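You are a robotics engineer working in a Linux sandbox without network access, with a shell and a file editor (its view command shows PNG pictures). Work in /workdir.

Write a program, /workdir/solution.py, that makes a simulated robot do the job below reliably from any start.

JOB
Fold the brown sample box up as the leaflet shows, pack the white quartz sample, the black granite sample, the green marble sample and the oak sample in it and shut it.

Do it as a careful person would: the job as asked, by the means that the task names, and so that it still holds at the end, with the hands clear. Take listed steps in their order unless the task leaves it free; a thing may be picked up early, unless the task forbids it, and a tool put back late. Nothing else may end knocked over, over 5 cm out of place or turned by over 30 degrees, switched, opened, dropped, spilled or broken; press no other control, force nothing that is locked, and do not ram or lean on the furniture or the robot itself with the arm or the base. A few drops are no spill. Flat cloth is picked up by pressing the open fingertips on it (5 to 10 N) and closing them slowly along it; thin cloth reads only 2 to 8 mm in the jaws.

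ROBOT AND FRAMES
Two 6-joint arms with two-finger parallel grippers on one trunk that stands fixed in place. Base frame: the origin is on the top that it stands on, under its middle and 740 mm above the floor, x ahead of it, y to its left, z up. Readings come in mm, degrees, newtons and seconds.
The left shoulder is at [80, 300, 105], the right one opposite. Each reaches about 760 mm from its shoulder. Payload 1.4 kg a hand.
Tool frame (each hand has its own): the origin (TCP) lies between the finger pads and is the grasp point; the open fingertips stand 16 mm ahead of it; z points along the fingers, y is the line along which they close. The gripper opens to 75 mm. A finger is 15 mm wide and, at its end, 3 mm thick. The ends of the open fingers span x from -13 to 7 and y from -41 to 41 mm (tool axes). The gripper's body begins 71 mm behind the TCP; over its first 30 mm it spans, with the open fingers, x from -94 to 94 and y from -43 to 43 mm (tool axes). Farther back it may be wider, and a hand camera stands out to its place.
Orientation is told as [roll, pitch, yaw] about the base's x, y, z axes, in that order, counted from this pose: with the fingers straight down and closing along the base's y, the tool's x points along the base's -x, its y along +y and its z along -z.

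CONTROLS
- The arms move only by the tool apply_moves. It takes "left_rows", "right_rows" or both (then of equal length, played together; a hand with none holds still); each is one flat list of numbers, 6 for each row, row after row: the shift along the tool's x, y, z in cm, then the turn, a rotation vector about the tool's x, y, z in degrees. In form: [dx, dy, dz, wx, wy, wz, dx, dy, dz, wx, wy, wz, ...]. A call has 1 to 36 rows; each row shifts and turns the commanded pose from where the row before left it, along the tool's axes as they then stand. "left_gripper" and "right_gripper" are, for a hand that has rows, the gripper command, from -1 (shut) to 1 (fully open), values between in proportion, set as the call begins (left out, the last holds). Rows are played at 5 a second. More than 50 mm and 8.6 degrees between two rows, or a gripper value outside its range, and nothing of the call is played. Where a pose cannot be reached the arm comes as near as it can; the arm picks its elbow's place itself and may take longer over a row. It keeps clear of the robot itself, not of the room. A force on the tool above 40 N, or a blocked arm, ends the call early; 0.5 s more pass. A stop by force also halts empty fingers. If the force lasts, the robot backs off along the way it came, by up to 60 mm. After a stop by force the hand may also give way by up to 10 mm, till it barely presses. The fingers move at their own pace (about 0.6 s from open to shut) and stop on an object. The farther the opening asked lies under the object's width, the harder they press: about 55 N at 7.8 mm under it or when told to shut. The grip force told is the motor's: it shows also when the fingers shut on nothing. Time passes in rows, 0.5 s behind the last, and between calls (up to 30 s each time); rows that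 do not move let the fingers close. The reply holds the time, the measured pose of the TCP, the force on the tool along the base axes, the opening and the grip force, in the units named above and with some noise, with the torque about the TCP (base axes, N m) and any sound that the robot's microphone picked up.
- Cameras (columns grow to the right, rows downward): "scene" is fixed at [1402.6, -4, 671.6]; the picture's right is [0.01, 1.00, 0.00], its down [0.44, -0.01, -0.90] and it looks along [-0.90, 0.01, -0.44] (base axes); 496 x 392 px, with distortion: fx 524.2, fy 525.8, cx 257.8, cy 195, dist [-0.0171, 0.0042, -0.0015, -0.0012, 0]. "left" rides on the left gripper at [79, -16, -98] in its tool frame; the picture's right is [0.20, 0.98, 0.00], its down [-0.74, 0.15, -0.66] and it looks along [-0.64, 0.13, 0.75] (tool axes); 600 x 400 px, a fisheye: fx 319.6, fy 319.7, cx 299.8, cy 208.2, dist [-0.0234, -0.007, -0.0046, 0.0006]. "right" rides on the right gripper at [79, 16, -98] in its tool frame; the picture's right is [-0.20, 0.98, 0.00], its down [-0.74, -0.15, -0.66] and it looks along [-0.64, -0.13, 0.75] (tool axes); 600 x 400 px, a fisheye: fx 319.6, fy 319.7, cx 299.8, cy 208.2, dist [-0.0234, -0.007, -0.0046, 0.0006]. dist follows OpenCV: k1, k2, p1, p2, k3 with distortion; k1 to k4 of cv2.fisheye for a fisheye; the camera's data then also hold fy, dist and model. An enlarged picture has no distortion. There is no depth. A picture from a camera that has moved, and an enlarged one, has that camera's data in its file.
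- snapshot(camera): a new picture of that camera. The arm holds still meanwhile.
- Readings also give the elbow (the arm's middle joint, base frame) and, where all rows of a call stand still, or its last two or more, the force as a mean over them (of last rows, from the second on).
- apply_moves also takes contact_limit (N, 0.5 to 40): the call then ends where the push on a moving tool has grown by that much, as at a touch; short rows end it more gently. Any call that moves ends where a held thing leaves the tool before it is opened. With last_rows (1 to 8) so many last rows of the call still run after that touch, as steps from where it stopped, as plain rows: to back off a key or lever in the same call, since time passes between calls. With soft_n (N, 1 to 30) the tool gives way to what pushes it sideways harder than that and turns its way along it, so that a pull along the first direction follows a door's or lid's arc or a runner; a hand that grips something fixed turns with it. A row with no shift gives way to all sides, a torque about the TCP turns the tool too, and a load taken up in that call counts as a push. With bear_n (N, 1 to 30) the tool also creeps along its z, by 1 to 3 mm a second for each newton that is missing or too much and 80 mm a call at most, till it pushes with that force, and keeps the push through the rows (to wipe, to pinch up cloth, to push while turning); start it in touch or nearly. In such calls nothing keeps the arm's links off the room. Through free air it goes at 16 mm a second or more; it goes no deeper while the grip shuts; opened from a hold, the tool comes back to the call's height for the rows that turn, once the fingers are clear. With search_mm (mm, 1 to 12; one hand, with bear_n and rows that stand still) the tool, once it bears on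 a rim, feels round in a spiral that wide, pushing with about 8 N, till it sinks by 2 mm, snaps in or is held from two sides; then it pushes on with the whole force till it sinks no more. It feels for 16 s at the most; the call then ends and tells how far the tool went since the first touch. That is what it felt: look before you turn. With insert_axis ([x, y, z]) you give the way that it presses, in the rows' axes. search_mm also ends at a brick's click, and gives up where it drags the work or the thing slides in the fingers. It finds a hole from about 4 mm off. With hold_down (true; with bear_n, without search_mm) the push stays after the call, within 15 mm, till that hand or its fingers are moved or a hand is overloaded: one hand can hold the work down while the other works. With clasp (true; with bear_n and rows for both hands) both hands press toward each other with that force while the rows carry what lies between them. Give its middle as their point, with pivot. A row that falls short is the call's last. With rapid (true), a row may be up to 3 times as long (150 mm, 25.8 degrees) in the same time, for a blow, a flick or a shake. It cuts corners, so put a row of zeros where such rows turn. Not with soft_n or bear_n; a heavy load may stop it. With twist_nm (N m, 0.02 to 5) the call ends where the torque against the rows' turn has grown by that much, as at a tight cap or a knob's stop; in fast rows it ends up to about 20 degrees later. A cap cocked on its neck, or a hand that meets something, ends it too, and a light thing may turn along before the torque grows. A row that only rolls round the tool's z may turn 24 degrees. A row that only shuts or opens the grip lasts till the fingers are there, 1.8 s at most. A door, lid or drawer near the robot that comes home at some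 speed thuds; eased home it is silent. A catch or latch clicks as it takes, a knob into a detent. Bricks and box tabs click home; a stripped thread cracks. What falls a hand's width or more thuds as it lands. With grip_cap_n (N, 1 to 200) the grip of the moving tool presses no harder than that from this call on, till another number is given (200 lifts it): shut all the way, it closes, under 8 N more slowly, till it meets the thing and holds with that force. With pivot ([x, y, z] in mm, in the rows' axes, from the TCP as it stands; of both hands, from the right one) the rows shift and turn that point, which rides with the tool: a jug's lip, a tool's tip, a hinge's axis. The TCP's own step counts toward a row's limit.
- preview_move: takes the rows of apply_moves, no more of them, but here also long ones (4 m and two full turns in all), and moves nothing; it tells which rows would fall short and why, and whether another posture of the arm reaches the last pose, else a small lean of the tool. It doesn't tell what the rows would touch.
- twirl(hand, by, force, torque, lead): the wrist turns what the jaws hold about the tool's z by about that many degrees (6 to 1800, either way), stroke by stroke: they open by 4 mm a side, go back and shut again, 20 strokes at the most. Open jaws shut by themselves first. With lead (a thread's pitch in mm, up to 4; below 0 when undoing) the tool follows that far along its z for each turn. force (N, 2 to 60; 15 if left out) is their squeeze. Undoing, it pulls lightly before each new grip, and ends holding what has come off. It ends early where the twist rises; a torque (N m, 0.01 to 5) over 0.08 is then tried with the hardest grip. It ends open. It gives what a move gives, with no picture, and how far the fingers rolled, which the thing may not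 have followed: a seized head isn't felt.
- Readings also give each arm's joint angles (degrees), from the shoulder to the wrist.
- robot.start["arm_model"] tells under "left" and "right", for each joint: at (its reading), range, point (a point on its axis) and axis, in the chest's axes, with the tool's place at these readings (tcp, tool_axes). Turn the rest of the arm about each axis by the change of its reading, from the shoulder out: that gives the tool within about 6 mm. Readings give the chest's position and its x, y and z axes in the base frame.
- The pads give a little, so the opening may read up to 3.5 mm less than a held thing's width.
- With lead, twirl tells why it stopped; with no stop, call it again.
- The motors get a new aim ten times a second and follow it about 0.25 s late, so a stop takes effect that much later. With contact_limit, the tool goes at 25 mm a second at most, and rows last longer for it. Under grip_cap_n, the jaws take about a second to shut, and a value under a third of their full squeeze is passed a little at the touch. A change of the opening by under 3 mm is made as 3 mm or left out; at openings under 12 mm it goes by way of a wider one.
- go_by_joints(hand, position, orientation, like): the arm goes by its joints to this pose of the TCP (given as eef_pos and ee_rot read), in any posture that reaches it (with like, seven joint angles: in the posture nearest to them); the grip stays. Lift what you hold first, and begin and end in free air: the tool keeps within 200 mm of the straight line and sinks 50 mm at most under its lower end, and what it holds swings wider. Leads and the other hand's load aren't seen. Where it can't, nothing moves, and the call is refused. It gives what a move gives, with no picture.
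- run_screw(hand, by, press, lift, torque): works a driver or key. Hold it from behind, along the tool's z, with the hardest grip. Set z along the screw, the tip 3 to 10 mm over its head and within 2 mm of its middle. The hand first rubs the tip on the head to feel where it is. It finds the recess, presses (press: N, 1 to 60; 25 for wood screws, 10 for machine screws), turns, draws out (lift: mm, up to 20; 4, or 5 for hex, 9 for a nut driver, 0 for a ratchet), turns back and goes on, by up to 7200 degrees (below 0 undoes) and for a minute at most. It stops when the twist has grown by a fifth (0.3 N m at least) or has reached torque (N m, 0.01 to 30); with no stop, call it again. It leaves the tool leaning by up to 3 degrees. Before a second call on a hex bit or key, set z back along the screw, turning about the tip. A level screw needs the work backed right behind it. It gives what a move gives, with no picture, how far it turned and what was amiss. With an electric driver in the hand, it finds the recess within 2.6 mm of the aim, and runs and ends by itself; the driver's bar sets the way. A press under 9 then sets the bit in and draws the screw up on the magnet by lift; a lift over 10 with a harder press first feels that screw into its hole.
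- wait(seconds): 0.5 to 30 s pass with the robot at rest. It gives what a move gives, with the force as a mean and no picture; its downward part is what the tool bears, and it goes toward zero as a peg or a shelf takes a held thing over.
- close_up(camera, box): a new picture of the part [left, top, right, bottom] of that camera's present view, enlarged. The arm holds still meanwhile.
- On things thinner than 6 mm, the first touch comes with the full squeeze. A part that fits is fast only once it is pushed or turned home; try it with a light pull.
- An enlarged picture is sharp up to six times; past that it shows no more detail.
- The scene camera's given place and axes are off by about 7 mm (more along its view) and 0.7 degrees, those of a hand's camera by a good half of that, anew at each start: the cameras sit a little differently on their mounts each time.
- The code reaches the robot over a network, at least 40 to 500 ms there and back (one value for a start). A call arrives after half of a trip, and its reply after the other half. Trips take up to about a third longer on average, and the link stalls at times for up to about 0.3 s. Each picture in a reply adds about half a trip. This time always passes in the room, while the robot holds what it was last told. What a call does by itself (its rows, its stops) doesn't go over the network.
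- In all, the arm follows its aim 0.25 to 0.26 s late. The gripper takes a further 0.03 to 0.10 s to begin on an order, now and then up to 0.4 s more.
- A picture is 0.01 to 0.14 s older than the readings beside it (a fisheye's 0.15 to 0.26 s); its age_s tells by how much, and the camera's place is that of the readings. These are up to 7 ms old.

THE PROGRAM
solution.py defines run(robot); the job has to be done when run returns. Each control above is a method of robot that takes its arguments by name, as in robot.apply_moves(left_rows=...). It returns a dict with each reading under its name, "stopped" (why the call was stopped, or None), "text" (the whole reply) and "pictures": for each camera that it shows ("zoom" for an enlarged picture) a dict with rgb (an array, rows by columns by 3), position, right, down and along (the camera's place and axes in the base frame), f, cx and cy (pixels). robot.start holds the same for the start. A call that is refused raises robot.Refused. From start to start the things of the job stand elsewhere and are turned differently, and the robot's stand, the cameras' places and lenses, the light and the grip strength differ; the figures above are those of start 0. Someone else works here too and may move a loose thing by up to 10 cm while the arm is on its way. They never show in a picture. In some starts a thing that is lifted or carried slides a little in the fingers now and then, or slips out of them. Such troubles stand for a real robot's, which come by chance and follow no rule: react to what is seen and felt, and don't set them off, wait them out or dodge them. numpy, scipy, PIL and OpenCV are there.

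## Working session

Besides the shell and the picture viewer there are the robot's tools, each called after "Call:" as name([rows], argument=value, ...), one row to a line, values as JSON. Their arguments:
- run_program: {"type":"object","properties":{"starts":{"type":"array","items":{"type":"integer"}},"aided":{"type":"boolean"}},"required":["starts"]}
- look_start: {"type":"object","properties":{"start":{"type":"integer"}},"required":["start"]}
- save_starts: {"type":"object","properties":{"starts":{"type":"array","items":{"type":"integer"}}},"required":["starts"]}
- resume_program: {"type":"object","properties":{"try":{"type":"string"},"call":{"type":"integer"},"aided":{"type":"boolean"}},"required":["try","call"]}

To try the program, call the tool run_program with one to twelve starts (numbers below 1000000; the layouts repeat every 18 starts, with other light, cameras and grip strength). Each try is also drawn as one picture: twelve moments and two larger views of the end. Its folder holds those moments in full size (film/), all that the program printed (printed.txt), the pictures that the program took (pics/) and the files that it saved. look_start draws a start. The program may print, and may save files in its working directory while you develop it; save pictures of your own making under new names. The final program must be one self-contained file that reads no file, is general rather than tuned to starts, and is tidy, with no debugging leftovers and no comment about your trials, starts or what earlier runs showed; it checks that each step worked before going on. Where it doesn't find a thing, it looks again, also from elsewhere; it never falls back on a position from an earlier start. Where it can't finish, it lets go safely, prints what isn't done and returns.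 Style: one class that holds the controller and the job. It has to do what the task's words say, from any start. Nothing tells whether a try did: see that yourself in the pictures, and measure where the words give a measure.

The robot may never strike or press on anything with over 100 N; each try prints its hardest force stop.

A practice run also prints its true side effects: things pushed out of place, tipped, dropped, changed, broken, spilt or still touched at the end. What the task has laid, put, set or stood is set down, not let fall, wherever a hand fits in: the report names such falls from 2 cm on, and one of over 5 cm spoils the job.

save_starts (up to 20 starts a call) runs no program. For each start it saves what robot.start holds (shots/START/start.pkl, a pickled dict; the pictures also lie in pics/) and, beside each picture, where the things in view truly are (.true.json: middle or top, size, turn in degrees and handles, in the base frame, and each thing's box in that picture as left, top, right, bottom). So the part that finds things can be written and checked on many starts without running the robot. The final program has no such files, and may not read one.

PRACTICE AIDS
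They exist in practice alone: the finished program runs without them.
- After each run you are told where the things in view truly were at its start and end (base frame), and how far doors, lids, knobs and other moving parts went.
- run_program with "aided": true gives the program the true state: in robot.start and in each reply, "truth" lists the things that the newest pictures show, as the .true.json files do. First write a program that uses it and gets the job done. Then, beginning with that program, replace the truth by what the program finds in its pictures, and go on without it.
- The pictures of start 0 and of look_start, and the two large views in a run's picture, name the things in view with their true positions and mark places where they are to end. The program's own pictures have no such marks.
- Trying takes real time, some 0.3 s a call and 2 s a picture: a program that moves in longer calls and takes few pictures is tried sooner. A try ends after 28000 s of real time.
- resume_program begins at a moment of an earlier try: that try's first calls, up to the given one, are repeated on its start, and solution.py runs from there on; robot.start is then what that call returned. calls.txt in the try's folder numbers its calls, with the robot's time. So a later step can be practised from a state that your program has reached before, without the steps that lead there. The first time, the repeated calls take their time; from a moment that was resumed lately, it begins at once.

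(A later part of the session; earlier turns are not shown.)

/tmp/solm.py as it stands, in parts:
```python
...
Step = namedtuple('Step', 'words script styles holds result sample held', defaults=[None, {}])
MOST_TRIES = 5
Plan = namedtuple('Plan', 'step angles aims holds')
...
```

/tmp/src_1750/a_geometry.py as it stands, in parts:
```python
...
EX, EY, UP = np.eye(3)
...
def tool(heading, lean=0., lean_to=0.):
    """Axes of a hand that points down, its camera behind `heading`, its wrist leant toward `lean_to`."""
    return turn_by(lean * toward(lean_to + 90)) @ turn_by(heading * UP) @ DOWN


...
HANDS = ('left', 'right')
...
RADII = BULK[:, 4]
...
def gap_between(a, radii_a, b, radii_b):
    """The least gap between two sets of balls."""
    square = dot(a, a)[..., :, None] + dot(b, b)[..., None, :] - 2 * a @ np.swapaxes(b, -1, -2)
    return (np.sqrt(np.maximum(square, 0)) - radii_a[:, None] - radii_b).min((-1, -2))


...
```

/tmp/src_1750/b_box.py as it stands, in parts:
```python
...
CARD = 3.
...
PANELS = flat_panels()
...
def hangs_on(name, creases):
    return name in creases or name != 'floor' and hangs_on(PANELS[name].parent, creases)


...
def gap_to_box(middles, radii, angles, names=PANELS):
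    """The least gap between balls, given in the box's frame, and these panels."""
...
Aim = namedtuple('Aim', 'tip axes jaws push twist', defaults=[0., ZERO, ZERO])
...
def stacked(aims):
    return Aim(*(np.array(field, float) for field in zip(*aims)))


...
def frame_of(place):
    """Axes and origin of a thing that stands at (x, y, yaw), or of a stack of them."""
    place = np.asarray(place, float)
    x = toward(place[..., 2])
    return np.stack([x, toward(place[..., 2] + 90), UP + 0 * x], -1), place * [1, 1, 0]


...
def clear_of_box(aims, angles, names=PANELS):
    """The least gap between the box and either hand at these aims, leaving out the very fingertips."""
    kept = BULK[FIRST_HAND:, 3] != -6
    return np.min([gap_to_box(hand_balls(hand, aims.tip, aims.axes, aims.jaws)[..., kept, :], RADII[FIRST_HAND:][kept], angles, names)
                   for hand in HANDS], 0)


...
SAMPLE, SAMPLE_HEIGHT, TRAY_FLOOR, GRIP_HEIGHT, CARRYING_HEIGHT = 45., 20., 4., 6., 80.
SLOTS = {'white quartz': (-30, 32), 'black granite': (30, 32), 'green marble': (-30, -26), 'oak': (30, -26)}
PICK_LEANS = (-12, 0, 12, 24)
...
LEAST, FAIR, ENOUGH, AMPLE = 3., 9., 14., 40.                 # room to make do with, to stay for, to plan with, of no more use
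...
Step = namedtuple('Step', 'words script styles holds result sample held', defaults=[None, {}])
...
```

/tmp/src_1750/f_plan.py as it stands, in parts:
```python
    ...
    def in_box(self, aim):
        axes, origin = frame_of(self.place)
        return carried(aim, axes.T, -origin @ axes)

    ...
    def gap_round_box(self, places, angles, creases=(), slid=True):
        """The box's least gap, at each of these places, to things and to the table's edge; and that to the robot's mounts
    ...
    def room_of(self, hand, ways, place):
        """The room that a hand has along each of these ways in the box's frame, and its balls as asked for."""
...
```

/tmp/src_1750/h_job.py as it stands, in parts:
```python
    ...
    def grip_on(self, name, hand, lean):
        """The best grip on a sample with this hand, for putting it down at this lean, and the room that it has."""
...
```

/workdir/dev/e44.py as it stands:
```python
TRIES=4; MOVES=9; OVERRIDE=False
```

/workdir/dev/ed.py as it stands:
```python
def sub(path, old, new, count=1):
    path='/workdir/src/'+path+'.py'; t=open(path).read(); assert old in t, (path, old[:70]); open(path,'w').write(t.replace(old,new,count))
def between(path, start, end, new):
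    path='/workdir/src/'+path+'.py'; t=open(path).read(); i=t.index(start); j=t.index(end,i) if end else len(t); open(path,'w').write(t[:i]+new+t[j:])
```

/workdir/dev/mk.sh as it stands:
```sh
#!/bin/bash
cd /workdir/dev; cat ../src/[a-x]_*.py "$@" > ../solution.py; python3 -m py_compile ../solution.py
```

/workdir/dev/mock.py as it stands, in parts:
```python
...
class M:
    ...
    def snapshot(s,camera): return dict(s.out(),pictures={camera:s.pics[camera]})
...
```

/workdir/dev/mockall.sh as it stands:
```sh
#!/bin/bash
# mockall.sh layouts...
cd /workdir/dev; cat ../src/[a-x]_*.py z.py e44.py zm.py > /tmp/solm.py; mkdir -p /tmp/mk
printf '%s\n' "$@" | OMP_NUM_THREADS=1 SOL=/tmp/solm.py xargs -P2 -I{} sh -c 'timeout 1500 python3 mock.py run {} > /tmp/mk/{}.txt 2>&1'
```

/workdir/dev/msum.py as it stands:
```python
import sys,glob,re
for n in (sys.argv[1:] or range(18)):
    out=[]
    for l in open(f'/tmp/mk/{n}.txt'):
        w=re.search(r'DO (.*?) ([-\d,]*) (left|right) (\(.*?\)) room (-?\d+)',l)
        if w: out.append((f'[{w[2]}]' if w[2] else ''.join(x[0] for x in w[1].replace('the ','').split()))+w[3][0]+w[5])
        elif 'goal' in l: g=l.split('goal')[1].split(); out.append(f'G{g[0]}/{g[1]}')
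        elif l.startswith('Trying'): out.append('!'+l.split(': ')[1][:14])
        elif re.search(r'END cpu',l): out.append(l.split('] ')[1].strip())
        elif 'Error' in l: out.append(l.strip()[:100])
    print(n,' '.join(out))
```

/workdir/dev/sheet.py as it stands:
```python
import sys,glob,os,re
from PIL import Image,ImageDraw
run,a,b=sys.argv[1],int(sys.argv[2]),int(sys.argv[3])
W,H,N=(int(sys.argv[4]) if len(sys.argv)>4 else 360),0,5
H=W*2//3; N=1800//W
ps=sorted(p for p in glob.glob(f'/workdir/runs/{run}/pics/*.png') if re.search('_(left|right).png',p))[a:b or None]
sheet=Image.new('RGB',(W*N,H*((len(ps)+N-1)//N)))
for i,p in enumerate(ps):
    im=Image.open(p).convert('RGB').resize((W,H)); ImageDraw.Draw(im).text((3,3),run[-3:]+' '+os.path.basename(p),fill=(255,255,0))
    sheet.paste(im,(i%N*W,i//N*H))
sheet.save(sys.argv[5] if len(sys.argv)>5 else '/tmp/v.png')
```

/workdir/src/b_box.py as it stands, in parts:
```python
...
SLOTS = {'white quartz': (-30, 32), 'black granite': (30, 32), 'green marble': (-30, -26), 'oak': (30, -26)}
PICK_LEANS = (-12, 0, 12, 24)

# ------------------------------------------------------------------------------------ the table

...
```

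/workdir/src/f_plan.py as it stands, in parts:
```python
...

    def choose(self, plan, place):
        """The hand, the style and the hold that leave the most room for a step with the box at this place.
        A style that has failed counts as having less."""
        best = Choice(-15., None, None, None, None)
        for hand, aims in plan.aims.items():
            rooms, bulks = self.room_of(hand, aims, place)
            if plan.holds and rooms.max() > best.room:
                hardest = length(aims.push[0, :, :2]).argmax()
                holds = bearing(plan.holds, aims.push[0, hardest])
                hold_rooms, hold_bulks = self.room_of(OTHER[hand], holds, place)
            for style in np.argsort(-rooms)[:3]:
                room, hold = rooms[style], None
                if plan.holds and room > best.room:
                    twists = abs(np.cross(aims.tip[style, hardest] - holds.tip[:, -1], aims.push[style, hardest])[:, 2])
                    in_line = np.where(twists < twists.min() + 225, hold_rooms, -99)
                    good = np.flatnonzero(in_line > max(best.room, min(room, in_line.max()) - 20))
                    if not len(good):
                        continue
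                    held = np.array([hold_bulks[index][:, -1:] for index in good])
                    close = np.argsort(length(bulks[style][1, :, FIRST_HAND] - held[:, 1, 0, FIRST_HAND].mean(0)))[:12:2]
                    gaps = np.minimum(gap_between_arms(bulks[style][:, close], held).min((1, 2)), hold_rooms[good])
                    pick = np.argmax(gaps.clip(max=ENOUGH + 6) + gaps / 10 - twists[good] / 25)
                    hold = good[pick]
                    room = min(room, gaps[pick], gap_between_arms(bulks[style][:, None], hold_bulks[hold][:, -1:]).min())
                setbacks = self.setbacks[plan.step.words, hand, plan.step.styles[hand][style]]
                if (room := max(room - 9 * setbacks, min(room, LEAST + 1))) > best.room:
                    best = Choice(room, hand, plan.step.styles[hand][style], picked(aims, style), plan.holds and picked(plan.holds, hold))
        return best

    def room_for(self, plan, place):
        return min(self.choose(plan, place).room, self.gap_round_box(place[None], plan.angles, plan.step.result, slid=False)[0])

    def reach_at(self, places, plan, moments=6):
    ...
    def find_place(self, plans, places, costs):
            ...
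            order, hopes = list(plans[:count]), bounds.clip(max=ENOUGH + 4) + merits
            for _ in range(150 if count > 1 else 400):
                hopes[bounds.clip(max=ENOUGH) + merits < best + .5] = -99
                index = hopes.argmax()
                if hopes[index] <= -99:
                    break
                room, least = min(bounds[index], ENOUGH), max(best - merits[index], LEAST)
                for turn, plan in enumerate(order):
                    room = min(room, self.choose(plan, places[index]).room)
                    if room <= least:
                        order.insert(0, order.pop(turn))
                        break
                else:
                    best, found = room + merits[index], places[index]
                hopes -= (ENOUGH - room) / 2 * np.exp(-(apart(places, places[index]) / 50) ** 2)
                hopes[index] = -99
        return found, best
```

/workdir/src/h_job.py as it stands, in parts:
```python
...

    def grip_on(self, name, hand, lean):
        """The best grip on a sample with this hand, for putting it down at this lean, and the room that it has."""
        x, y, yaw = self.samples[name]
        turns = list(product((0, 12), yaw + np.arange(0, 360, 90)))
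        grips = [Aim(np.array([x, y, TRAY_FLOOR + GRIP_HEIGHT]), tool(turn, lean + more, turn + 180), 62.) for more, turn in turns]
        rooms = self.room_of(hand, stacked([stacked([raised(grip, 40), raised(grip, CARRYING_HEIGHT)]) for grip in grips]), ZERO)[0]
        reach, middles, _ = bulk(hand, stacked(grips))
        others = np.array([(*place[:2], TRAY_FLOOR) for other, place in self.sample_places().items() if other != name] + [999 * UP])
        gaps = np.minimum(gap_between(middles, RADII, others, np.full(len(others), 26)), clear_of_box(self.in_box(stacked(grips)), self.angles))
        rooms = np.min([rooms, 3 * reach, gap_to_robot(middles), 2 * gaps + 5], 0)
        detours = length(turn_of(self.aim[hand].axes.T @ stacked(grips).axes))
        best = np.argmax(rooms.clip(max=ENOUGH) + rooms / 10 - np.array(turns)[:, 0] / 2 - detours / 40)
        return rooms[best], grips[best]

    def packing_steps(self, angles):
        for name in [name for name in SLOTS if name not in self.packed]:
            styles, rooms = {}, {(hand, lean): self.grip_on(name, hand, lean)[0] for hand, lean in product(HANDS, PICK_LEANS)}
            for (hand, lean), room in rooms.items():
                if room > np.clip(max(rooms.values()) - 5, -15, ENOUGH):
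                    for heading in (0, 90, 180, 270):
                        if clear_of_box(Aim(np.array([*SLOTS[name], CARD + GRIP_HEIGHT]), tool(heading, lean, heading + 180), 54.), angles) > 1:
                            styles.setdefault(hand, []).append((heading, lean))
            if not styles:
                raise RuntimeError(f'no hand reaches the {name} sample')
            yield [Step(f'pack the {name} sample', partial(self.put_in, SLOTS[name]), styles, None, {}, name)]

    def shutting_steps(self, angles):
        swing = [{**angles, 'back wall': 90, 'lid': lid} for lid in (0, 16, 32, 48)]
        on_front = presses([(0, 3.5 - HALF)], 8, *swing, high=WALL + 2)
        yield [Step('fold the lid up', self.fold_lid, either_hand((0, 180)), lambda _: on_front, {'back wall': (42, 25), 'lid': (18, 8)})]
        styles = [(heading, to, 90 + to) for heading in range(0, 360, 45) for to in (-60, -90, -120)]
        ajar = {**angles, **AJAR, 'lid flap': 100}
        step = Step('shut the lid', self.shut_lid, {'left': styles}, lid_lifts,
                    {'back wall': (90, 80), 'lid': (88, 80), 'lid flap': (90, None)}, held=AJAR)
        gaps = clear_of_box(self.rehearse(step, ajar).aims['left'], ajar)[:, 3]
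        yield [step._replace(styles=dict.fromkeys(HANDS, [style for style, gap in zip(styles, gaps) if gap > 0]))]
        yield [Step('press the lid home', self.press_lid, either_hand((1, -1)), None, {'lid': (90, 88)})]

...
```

View /tmp/v1.png

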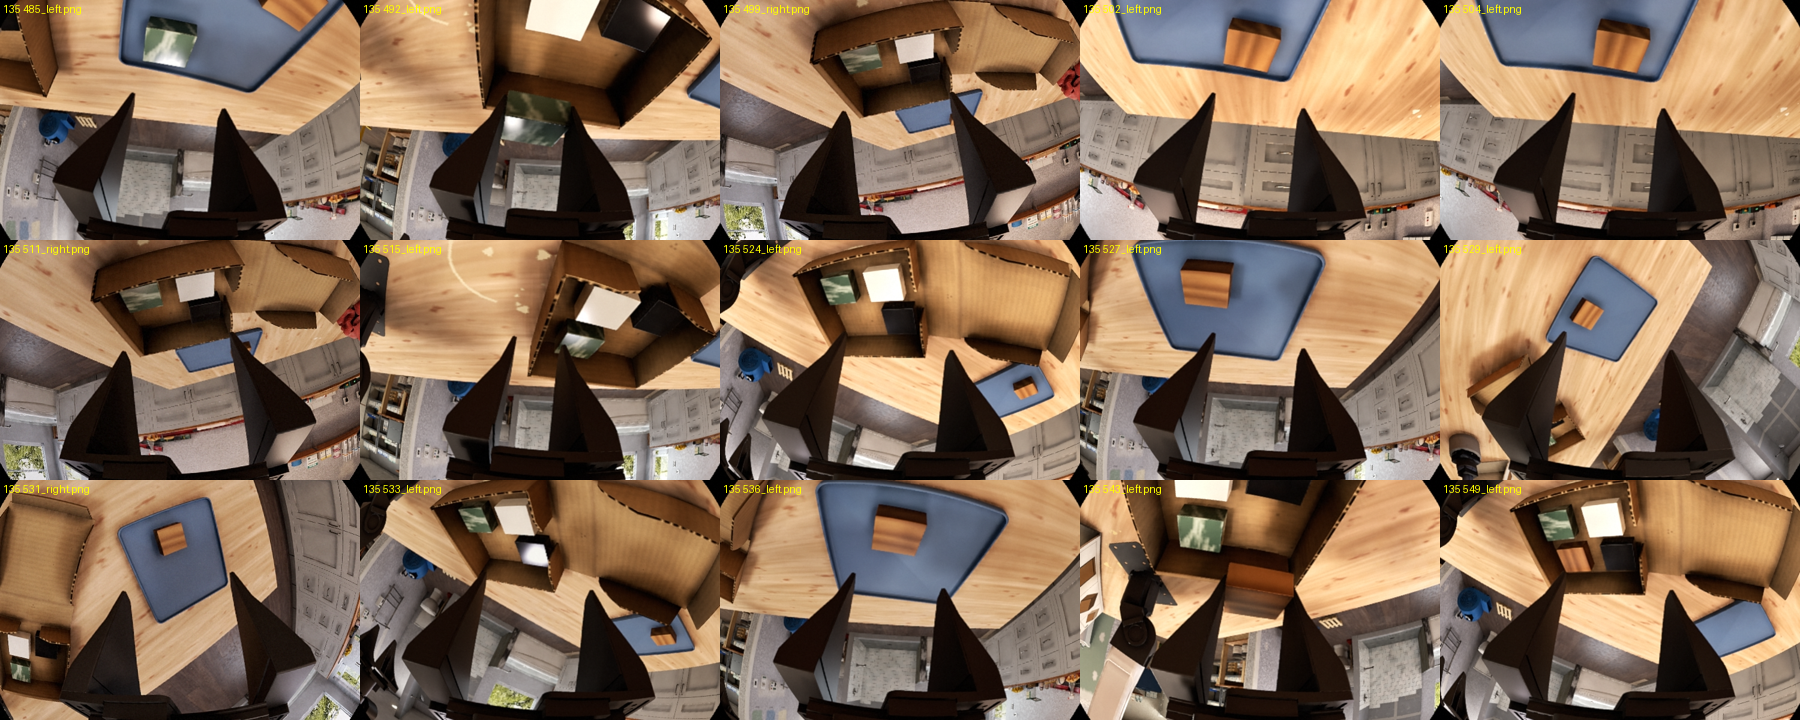

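View /tmp/v2.png

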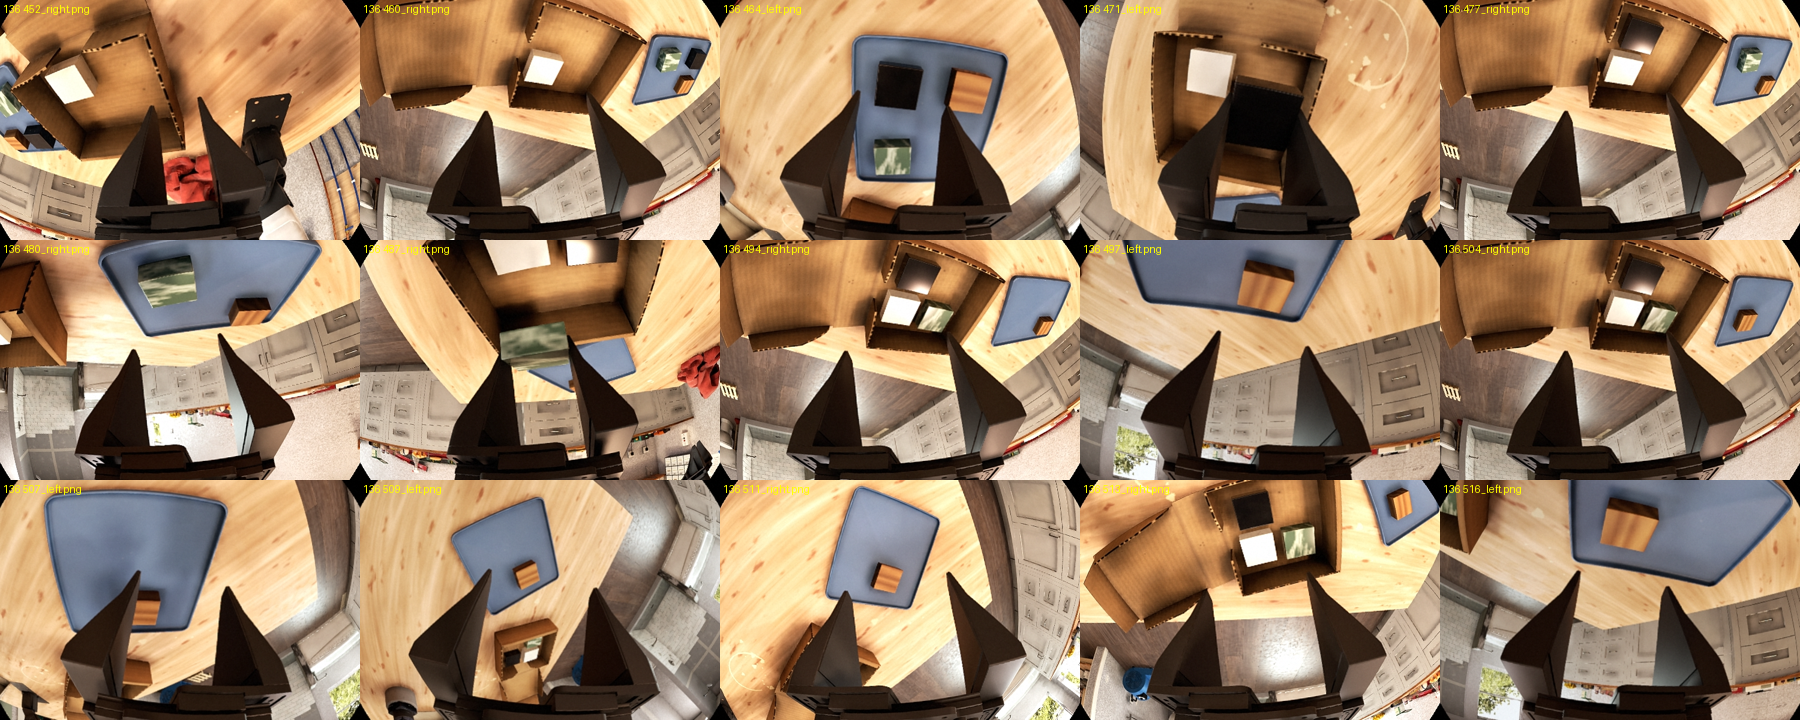

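```bash
cd /workdir; python3 dev/sheet.py 113_start132 -22 -7 360 /tmp/v1.png; python3 dev/sheet.py 113_start134 -22 -7 360 /tmp/v2.png; cat runs/113_start135/pics/504_left.json; echo; sed -n 440,470p runs/113_start135/calls.txt | tr '\n' ';'; echo; ls runs/113_start135/pics | grep png | sed -n '/^49/,/^53/p' | tr '\n' ' '; cat dev/res.sh
```

```text
{"position": [417.2, 70.9, 153.4], "right": [-0.7126, 0.7014, -0.0134], "down": [0.3129, 0.3348, 0.8888], "along": [0.6279, 0.6293, -0.458], "f": 319.6, "cx": 299.8, "cy": 208.2, "fy": 319.7, "dist": [-0.0234, -0.007, -0.0046, 0.0006], "model": "fisheye", "age_s": 0.218}
440 1025.6 s apply_moves;441 1025.7 s close_up;442 1026.3 s snapshot;443 1028.2 s apply_moves;444 1030.2 s apply_moves;445 1031.4 s apply_moves;446 1032.6 s apply_moves;447 1038.3 s apply_moves;448 1038.4 s snapshot;449 1039.0 s close_up;450 1047.2 s apply_moves;451 1047.2 s snapshot;452 1049.1 s apply_moves;453 1049.2 s snapshot;454 1051.8 s apply_moves;455 1052.6 s apply_moves;456 1054.6 s apply_moves;457 1055.8 s apply_moves;458 1058.0 s apply_moves;459 1062.6 s apply_moves;460 1062.7 s snapshot;461 1063.3 s close_up;462 1073.5 s apply_moves;463 1073.5 s close_up;464 1074.1 s snapshot;465 1076.0 s apply_moves;466 1077.4 s apply_moves;467 1078.8 s apply_moves;468 1081.4 s apply_moves;469 1082.6 s apply_moves;470 1083.6 s apply_moves;
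491_zoom.png 492_left.png 499_right.png 500_zoom.png 502_left.png 504_left.png 511_right.png 512_zoom.png 514_zoom.png 515_left.png 524_left.png 525_zoom.png 527_left.png 529_left.png 531_right.png #!/bin/bash
# res.sh RUNGLOB STATECALL[:CALL] files...
cd /workdir/dev; run=$(ls -d ../runs/$1* | tail -1); n=${2%%:*}; c=${2##*:}; shift; shift
cat ../src/[a-x]_*.py z.py "$@" > ../solution.py; echo "NCALL=$c" >> ../solution.py; echo "STATE='$(cat $run/state_$n.txt)'" >> ../solution.py; python3 -m py_compile ../solution.py; basename $run
```

View /tmp/v1.png

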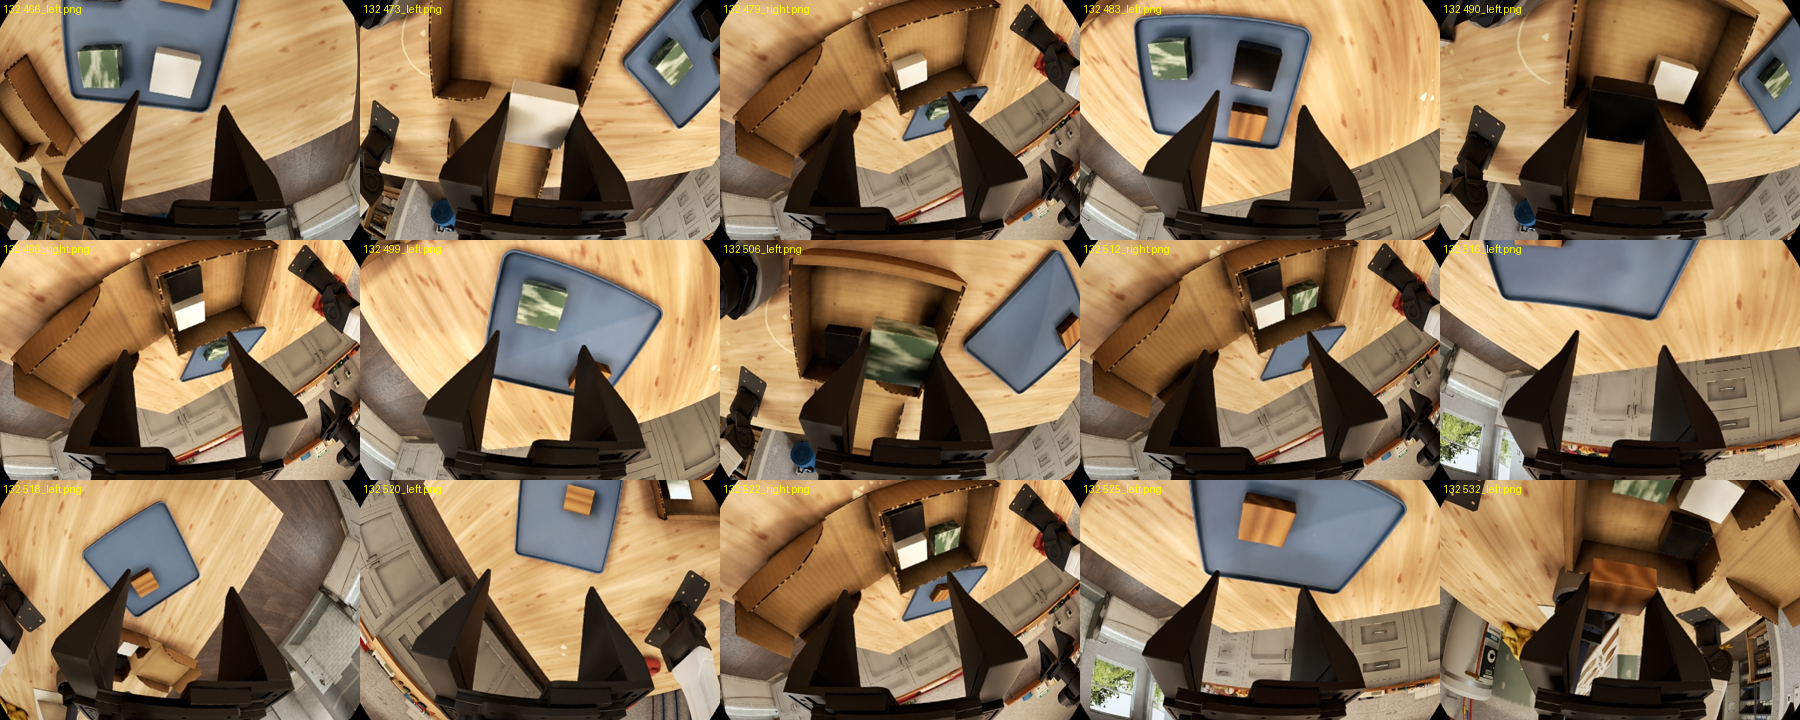

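View /tmp/v2.png

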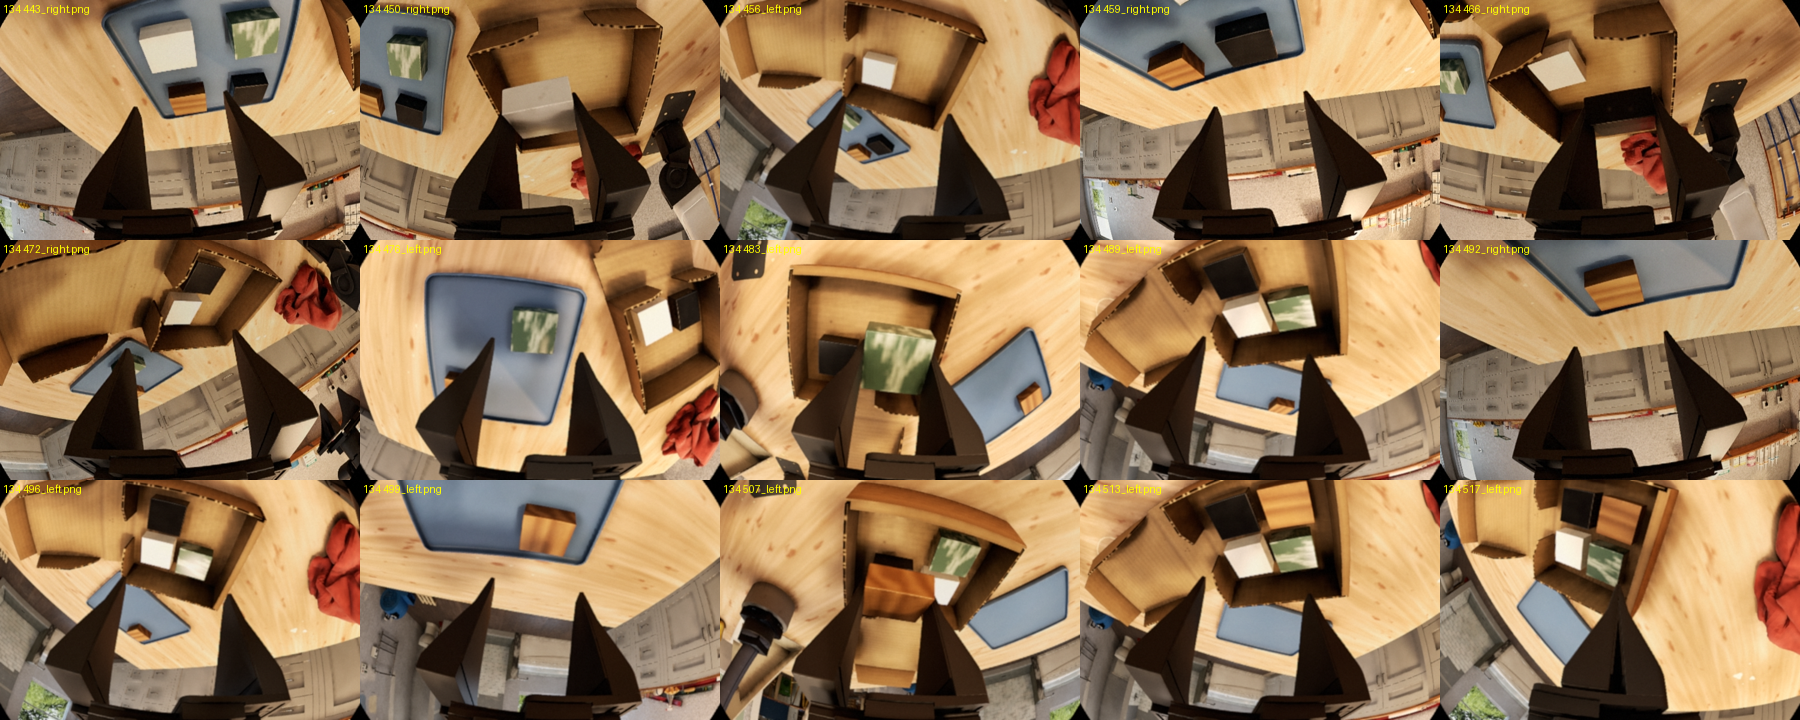

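```bash
cd /workdir; ls runs/113_start133/pics | grep -c "left.png\|right.png"; python3 dev/sheet.py 113_start133 -54 -24 300 /tmp/v1.png
```

```text
97
```

View /tmp/v1.png

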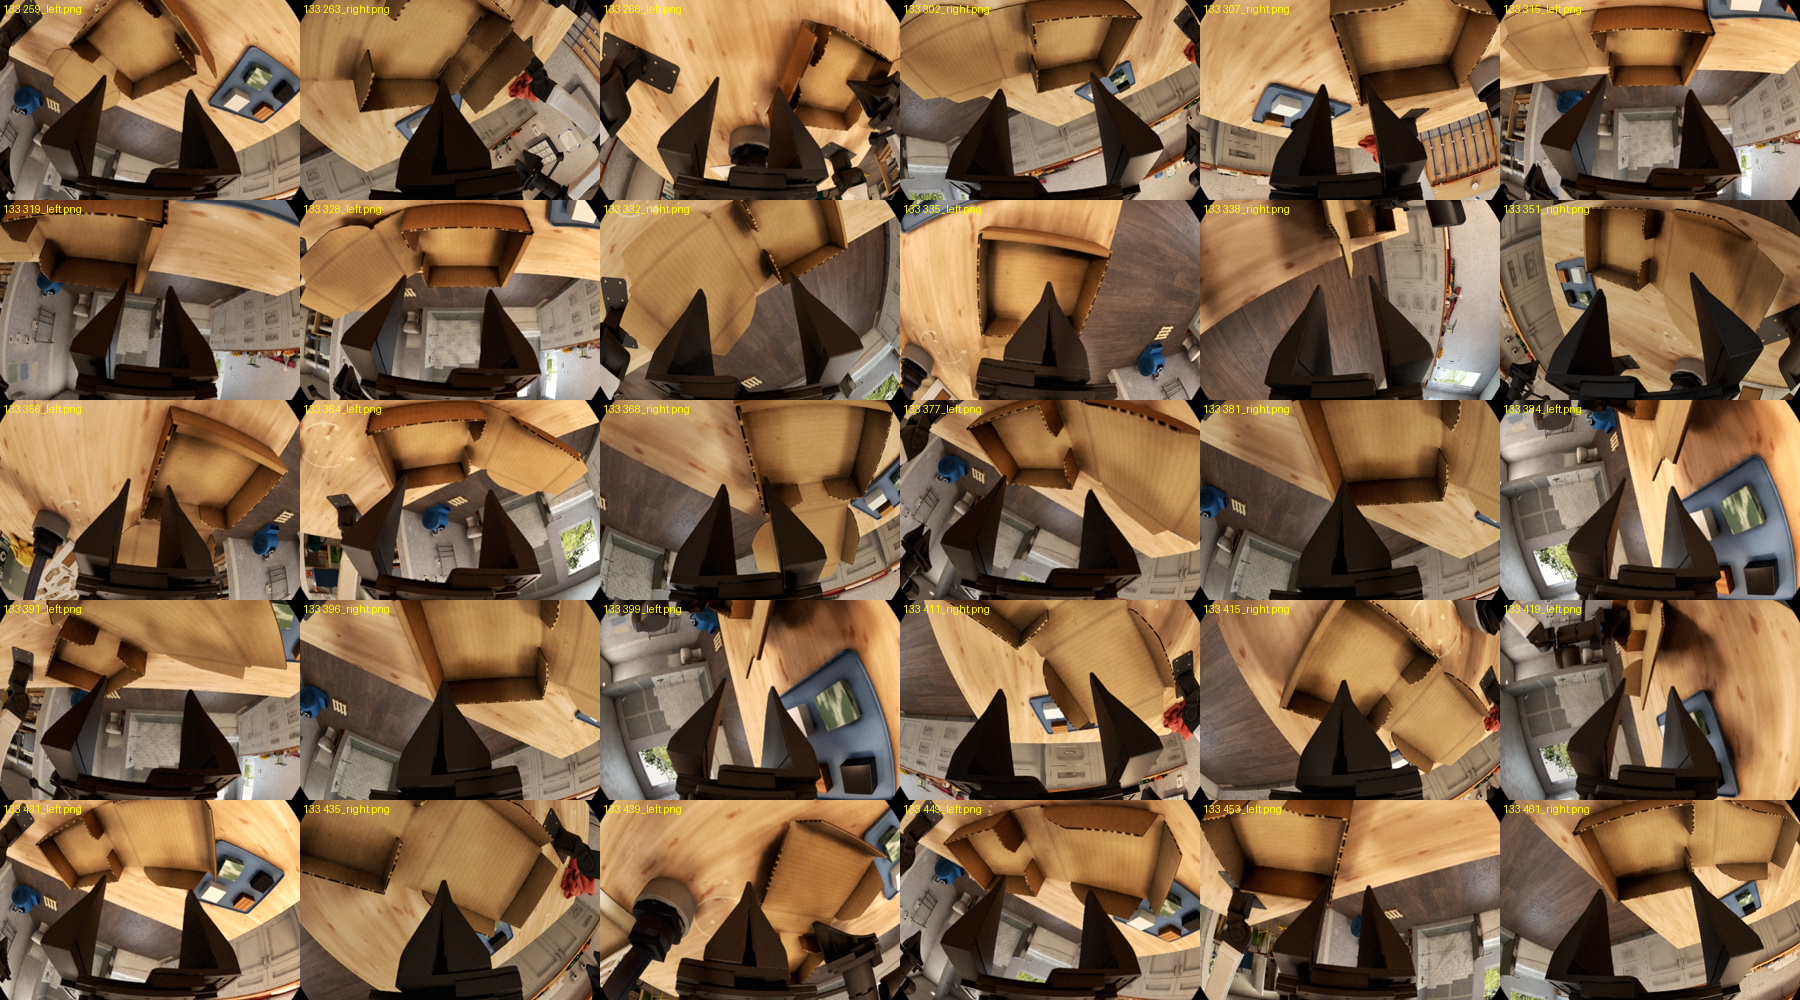

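```bash
cd /workdir; cat > /tmp/e1.py <<'E'
import sys; sys.path.insert(0,'/workdir/dev')
from ed import *
sub('b_box',"PICK_LEANS = (-12, 0, 12, 24)\n","""PICK_LEANS = (-12, 0, 12, 24)
OVER_SAMPLE = np.array([(15, 34), (60, 38), (110, 50), (160, 55)], float)       # heights and radii of what a hand fills there
""")
sub('f_plan','''    def choose(self, plan, place):''','''    def room_over_sample(self, plan, place):
        """The room that the lid leaves for picking up a step's sample, with the box at this place."""
        if not plan.step.sample:
            return AMPLE
        axes, origin = frame_of(place)
        middles = self.samples[plan.step.sample] * [1, 1, 0] + OVER_SAMPLE[:, :1] * UP
        return gap_to_box((middles - origin) @ axes, OVER_SAMPLE[:, 1], plan.angles, [name for name in PANELS if hangs_on(name, ['lid'])])

    def choose(self, plan, place):''')
sub('f_plan','''            rooms, bulks = self.room_of(hand, aims, place)
            if plan.holds and rooms.max()''','''            rooms, bulks = self.room_of(hand, aims, place)
            if plan.holds and rooms.max()''')
sub('f_plan','''        return min(self.choose(plan, place).room, self.gap_round_box(place[None], plan.angles, plan.step.result, slid=False)[0])
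''','''        return min(self.choose(plan, place).room, self.room_over_sample(plan, place),
                   self.gap_round_box(place[None], plan.angles, plan.step.result, slid=False)[0])
''')
sub('f_plan','''                    room = min(room, self.choose(plan, places[index]).room)
''','''                    room = min(room, self.choose(plan, places[index]).room, self.room_over_sample(plan, places[index]))
''')
sub('h_job','''    def grip_on(self, name, hand, lean):
        """The best grip on a sample with this hand, for putting it down at this lean, and the room that it has."""''','''    def grip_on(self, name, hand, lean, panels=PANELS):
        """The best grip on a sample with this hand, for putting it down at this lean, and its room beside these panels."""''')
sub('h_job','''        gaps = np.minimum(gap_between(middles, RADII, others, np.full(len(others), 26)), clear_of_box(self.in_box(stacked(grips)), self.angles))
''','''        gaps = np.minimum(gap_between(middles, RADII, others, np.full(len(others), 26)),
                          clear_of_box(self.in_box(stacked(grips)), self.angles, panels))
''')
between('h_job','    def packing_steps(self, angles):','    def shutting_steps','''    def packing_styles(self, name, angles, panels):
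        styles, rooms = {}, {(hand, lean): self.grip_on(name, hand, lean, panels)[0] for hand, lean in product(HANDS, PICK_LEANS)}
        for ((hand, lean), room), heading in product(rooms.items(), (0, 90, 180, 270)):
            aim = Aim(np.array([*SLOTS[name], CARD + GRIP_HEIGHT]), tool(heading, lean, heading + 180), 54.)
            if room > np.clip(max(rooms.values()) - 5, -15, ENOUGH) and clear_of_box(aim, angles) > 1:
                styles.setdefault(hand, []).append((heading, lean))
        return styles

    def packing_steps(self, angles):
        """Where the box is in the way of every grip, the step is planned without it: it will be slid aside."""
        for name in [name for name in SLOTS if name not in self.packed]:
            styles = self.packing_styles(name, angles, PANELS) or self.packing_styles(name, angles, ['floor'])
            if not styles:
                raise RuntimeError(f'no hand reaches the {name} sample')
            yield [Step(f'pack the {name} sample', partial(self.put_in, SLOTS[name]), styles, None, {}, name)]

''')
E
python3 /tmp/e1.py; diff -r /tmp/src_1750 src | head -120; cat dev/zm.py | head -40; cat dev/mock.py | head -80
```

```text
diff -r /tmp/src_1750/b_box.py src/b_box.py
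247a248
> OVER_SAMPLE = np.array([(15, 34), (60, 38), (110, 50), (160, 55)], float)       # heights and radii of what a hand fills there
diff -r /tmp/src_1750/f_plan.py src/f_plan.py
118a119,126
>     def room_over_sample(self, plan, place):
>         """The room that the lid leaves for picking up a step's sample, with the box at this place."""
>         if not plan.step.sample:
>             return AMPLE
>         axes, origin = frame_of(place)
>         middles = self.samples[plan.step.sample] * [1, 1, 0] + OVER_SAMPLE[:, :1] * UP
>         return gap_to_box((middles - origin) @ axes, OVER_SAMPLE[:, 1], plan.angles, [name for name in PANELS if hangs_on(name, ['lid'])])
> 
149c157,158
<         return min(self.choose(plan, place).room, self.gap_round_box(place[None], plan.angles, plan.step.result, slid=False)[0])
---
>         return min(self.choose(plan, place).room, self.room_over_sample(plan, place),
>                    self.gap_round_box(place[None], plan.angles, plan.step.result, slid=False)[0])
250c259
<                     room = min(room, self.choose(plan, places[index]).room)
---
>                     room = min(room, self.choose(plan, places[index]).room, self.room_over_sample(plan, places[index]))
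diff -r /tmp/src_1750/h_job.py src/h_job.py
37,38c37,38
<     def grip_on(self, name, hand, lean):
<         """The best grip on a sample with this hand, for putting it down at this lean, and the room that it has."""
---
>     def grip_on(self, name, hand, lean, panels=PANELS):
>         """The best grip on a sample with this hand, for putting it down at this lean, and its room beside these panels."""
45c45,46
<         gaps = np.minimum(gap_between(middles, RADII, others, np.full(len(others), 26)), clear_of_box(self.in_box(stacked(grips)), self.angles))
---
>         gaps = np.minimum(gap_between(middles, RADII, others, np.full(len(others), 26)),
>                           clear_of_box(self.in_box(stacked(grips)), self.angles, panels))
50a52,59
>     def packing_styles(self, name, angles, panels):
>         styles, rooms = {}, {(hand, lean): self.grip_on(name, hand, lean, panels)[0] for hand, lean in product(HANDS, PICK_LEANS)}
>         for ((hand, lean), room), heading in product(rooms.items(), (0, 90, 180, 270)):
>             aim = Aim(np.array([*SLOTS[name], CARD + GRIP_HEIGHT]), tool(heading, lean, heading + 180), 54.)
>             if room > np.clip(max(rooms.values()) - 5, -15, ENOUGH) and clear_of_box(aim, angles) > 1:
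>                 styles.setdefault(hand, []).append((heading, lean))
>         return styles
> 
51a61
>         """Where the box is in the way of every grip, the step is planned without it: it will be slid aside."""
53,58c63
<             styles, rooms = {}, {(hand, lean): self.grip_on(name, hand, lean)[0] for hand, lean in product(HANDS, PICK_LEANS)}
<             for (hand, lean), room in rooms.items():
<                 if room > np.clip(max(rooms.values()) - 5, -15, ENOUGH):
<                     for heading in (0, 90, 180, 270):
<                         if clear_of_box(Aim(np.array([*SLOTS[name], CARD + GRIP_HEIGHT]), tool(heading, lean, heading + 180), 54.), angles) > 1:
<                             styles.setdefault(hand, []).append((heading, lean))
---
>             styles = self.packing_styles(name, angles, PANELS) or self.packing_styles(name, angles, ['floor'])
# mock overrides: truth instead of pictures
import sys; sys.path.insert(0,'/workdir/dev')
def _ready(s):
    g={}; exec(open('/workdir/dev/off.py').read(),g); n=s.robot.n
    r=g['ready'](n); s.map_table=lambda shots: s.__dict__.update({k:getattr(r,k) for k in ('to_thing','to_tall','to_void','tray','place','samples')}); s.meets_push=lambda: True
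    s.find_box=lambda shots: None; s.find_samples=lambda *a: []; s.tray_middle=lambda: 0
    s.blocks_in=lambda shot,mid,reach: [Block(9,min(s.samples.values(),key=lambda p:length((p-mid)[:2])),np.zeros(4))]
    s.save=lambda: None
    BoxPacker.get_ready(s); s.jaws=lambda h: 45 if "pack" in s.tag and s.reading[h+"_opening"]<1 else s.reading[h+"_opening"]
Z.get_ready=_ready
# dry run of solution.py on a perfect robot (no physics): mock.py [func] [start]
import sys,pickle,json,copy,numpy as np,os,io,contextlib
from scipy.spatial.transform import Rotation as Ro
sys.path.insert(0,'/workdir/dev'); from util import truth
D=np.diag([-1.,1,-1])
class M:
    class Refused(Exception): pass
    def __init__(s,n):
        s.start=pickle.load(open(f'/workdir/shots/{n}/start.pkl','rb')); s.r={k:v for k,v in s.start.items() if k!='pictures'}; s.r['text']=''; s.r['stopped']=None
        s.start['truth']=list(truth(n).values()); s.pics=s.start['pictures']; s.n=n
    def out(s): s.r['time_s']+=1; return copy.deepcopy(s.r)
    def go_by_joints(s,hand,position,orientation,like=None): s.r[hand+'_eef_pos']=position; s.r[hand+'_ee_rot']=orientation; return s.out()
    def apply_moves(s,**k):
        for h in('left','right'):
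            if h+'_gripper' in k: s.r[h+'_opening']=(k[h+'_gripper']+1)*37.5; assert h+'_rows' in k
            if h+'_rows' in k:
                p=np.array(s.r[h+'_eef_pos'],float); R=Ro.from_euler('xyz',s.r[h+'_ee_rot'],degrees=True).as_matrix()@D
                rows=np.reshape(k[h+'_rows'],(-1,6)); assert len(rows)<=36
                for w in rows:
                    assert np.linalg.norm(w[:3])<5 and np.linalg.norm(w[3:])<8.6
                    p=p+R@w[:3]*10; R=R@Ro.from_rotvec(np.radians(w[3:])).as_matrix()
                s.r[h+'_eef_pos']=list(p); s.r[h+'_ee_rot']=list(Ro.from_matrix(R@D).as_euler('xyz',degrees=True))
        s.r['time_s']+=len(rows)/5
        return dict(s.out(),text='heard: click, click' if k.get('grip_cap_n',200)<20 else '')
    def wait(s,seconds): s.r['time_s']+=seconds; return s.out()
    def snapshot(s,camera): return dict(s.out(),pictures={camera:s.pics[camera]})
    def close_up(s,camera,box): return dict(s.out(),pictures={'zoom':s.pics[camera]})
os.makedirs('/tmp/mock',exist_ok=True); os.chdir('/tmp/mock')
g={}; exec(compile(open(os.environ.get('SOL','/workdir/solution.py')).read(),'solution.py','exec'),g)
g['MOCK']=True
for n in (eval('['+sys.argv[2]+']') if len(sys.argv)>2 else [6]):
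    m=M(n); print('--- start',n)
    if g.get('STATE'):
        st=pickle.loads(bytes.fromhex(g['STATE']))
        for h,(p,R) in st['sent'].items(): m.go_by_joints(h,list(p-R@g['TIP']),list(Ro.from_matrix(R@D).as_euler('xyz',degrees=True)))
        m.start=m.out()
    g[sys.argv[1] if len(sys.argv)>1 else 'run'](m); print('time %.0f'%m.r['time_s'])
```

```bash
cd /workdir; python3 - <<'E'
import sys; sys.path.insert(0,'/workdir/dev')
from ed import *
sub('b_box','MOST_TRIES = 5','MOST_TRIES = 7')
E
(dev/mockall.sh 15 0 >/dev/null 2>&1 &) ; cat > solution.py <<'E'
def run(robot):
    r = robot.start
    t = r.get('truth')
    for x in (t['things'] if isinstance(t, dict) else t or []):
        if 'oak' in x['name'] or 'tray' in x['name']:
            print(x['name'], x.get('centre'), x.get('yaw'))
    print(r['left_eef_pos'], r['left_ee_rot'], r['left_opening'])
    r = robot.snapshot(camera='left')
    t = r.get('truth')
    for x in (t['things'] if isinstance(t, dict) else t or []):
        if 'oak' in x['name'] or 'tray' in x['name']:
            print(x['name'], x.get('centre'), x.get('yaw'))
E
```

```text
(no output)
```

Call:
resume_program(try="runs/113_start135", call=454, aided=true)

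```text
start 135: the program ran to its end; ended at 1052 s after 1 calls; force stops 0; side effects: sb tray is still touched; picture: runs/114_start135/film.png
truly, at the start (base frame, mm): brown sample box middle [307.0, -93.0, 2.0], turned 17.0 degrees; white quartz sample middle [560.0, 67.0, 14.0], turned -148.0 degrees; brown sample box inside top [307.0, -91.0, 3.0], turned 17.0 degrees; black granite sample middle [439.0, 97.0, 14.0], turned -148.0 degrees; green marble sample middle [495.0, 20.0, 14.0], turned -140.0 degrees; oak sample middle [503.0, 144.0, 14.0], turned -147.0 degrees; brown sample box inner wall middle [353.0, -241.0, 2.0], turned to 0.0 degrees (shut 90.0, open 0.0); brown sample box wall top middle [345.0, -216.0, 2.0], turned to -0.0 degrees (shut 90.0, open 0.0); brown sample box front wall middle [337.0, -189.0, 2.0], turned to -0.0 degrees (shut 90.0, open 0.0); brown sample box right front ear middle [434.0, -161.0, 2.0], turned to -0.0 degrees (shut 90.0, open 0.0); brown sample box left front ear middle [242.0, -221.0, 2.0], turned to -0.0 degrees (shut 90.0, open 0.0); brown sample box right lid wing middle [335.0, 124.0, 2.0], turned to 0.0 degrees (shut 90.0, open 0.0); brown sample box lid flap middle [223.0, 181.0, 2.0], turned to 0.0 degrees (shut 90.0, open 0.0); red t-shirt middle [184.0, 425.0, 34.0], its own corners (two of the hem, then the upper outer ends) [[221.0, 431.0, 1.0], [173.0, 397.0, 1.0], [140.0, 336.0, 1.0], [189.0, 491.0, 1.0]], the middle of its top edge [157.0, 403.0, 60.0], 17% lying open; brown sample box right side middle [404.0, -63.0, 2.0], turned to -0.0 degrees (shut 90.0, open 0.0); blue sample tray middle [499.0, 82.0, 6.0], turned -144.0 degrees
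truly, at the end (base frame, mm): brown sample box middle [324.0, -116.0, 2.0], turned 31.0 degrees; white quartz sample middle [288.0, -104.0, 13.0], turned -150.0 degrees; brown sample box inside top [323.0, -114.0, 3.0], turned 31.0 degrees; black granite sample middle [333.0, -65.0, 13.0], turned 121.0 degrees; green marble sample middle [321.0, -162.0, 13.0], turned -151.0 degrees; oak sample middle [461.0, 116.0, 14.0], turned -147.0 degrees; blue sample tray middle [500.0, 82.0, 6.0], turned -144.0 degrees; brown sample box right lid wing middle [282.0, 87.0, 39.0], turned to 97.1 degrees (shut 90.0, open 0.0); brown sample box right back ear middle [329.0, -28.0, 26.0], turned to 91.1 degrees (shut 90.0, open 0.0); brown sample box right side middle [390.0, -76.0, 26.0], turned to 88.8 degrees (shut 90.0, open 0.0); brown sample box back wall middle [272.0, -30.0, 5.0], turned to 9.2 degrees (shut 90.0, open 0.0); brown sample box lid middle [223.0, 50.0, 20.0], turned to -0.3 degrees (shut 90.0, open 0.0); brown sample box left front ear middle [322.0, -203.0, 26.0], turned to 89.6 degrees (shut 90.0, open 0.0); brown sample box wall top middle [363.0, -179.0, 50.0], turned to 83.3 degrees (shut 90.0, open 0.0); brown sample box lid flap middle [183.0, 115.0, 50.0], turned to 65.2 degrees (shut 90.0, open 0.0); brown sample box front wall middle [364.0, -181.0, 26.0], turned to 89.4 degrees (shut 90.0, open 0.0)
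truly, parts that move: brown sample box inner wall turns from 90 (shut) to 0 (open) degrees: 0 at the start, -8 to 105.7 on the way, 95.8 at the end; brown sample box wall top turns from 90 (shut) to 0 (open) degrees: -0 at the start, -0.2 to 124.3 on the way, 83.3 at the end; brown sample box front wall turns from 90 (shut) to 0 (open) degrees: -0 at the start, -0 to 91.1 on the way, 89.4 at the end; brown sample box right front ear turns from 90 (shut) to 0 (open) degrees: -0 at the start, -3.6 to 160 on the way, 89.6 at the end; brown sample box left front ear turns from 90 (shut) to 0 (open) degrees: -0 at the start, -4.6 to 160.4 on the way, 89.6 at the end; brown sample box right lid wing turns from 90 (shut) to 0 (open) degrees: 0 at the start, 0 to 172 on the way, 97.1 at the end; brown sample box lid flap turns from 90 (shut) to 0 (open) degrees: 0 at the start, -14.5 to 112.1 on the way, 65.2 at the end; brown sample box right side turns from 90 (shut) to 0 (open) degrees: -0 at the start, -0 to 136.3 on the way, 88.8 at the end
oak sample [461.0, 116.0, 14.0] -147.0
blue sample tray [500.0, 82.0, 6.0] -144.0
[495.9, 149.3, 16.9] [4.0, -21.0, 33.1] 61.8
oak sample [461.0, 116.0, 14.0] -147.0
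blue sample tray [500.0, 82.0, 6.0] -144.0
```

```bash
cd /workdir; dev/mk.sh; wc -l solution.py; python3 dev/msum.py 15 0; cp solution.py /tmp/final_1900.py; cp -r src /tmp/src_1900
```

```text
2037 solution.py
15 frsul18 G240,-60,60/14 [240,-60,60]l17 flsur26 flfeir20 G320,-120,50/5 G180,-140,20/12 G220,-220,20/12 [180,-140,20]l17 frfeir21 G320,-120,50/4 G220,-220,20/12 [220,-220,20]l40 frbeir17 G320,-120,50/5 [320,-120,50]r27 flbeir7 G220,-60,50/16 [220,-60,50]r34 cwtr40 ffwur27 lfwr30 G360,-100,90/7 [360,-100,90]r34 fbwul20 G240,-200,0/16 G240,-200,0/16 [240,-200,0]r8 brwl37 blwl14 bfl18 slwl30 G200,-180,10/23 [200,-180,10]r40 srwl14 pwqsl33 pbgsl40 pgmsr21 posl20 flul29 G220,-140,10/12 [220,-140,10]r40 slr14 END cpu 151
0 frsul30 G240,0,40/14 [240,0,40]l40 flsur25 flfeir26 G260,20,80/10 G220,0,50/13 G160,-40,-20/12 [220,0,50]l40 frfeil18 G260,20,80/10 G160,-40,-20/12 [160,-40,-20]l40 frbeir19 G320,60,30/10 [280,40,20]r39 [320,60,30]l40 flbeir9 G220,60,30/16 [220,60,30]l40 cwtr39 ffwur21 lfwr22 G360,-40,40/25 [360,-40,40]l40 fbwur11 brwl40 blwl11 bfl22 srwl31 slwr10 pwqsl40 pbgsl40 pgmsl40 posl40 G260,-80,0/14 [260,-80,0]l40 flul37 slr34 END cpu 139
```

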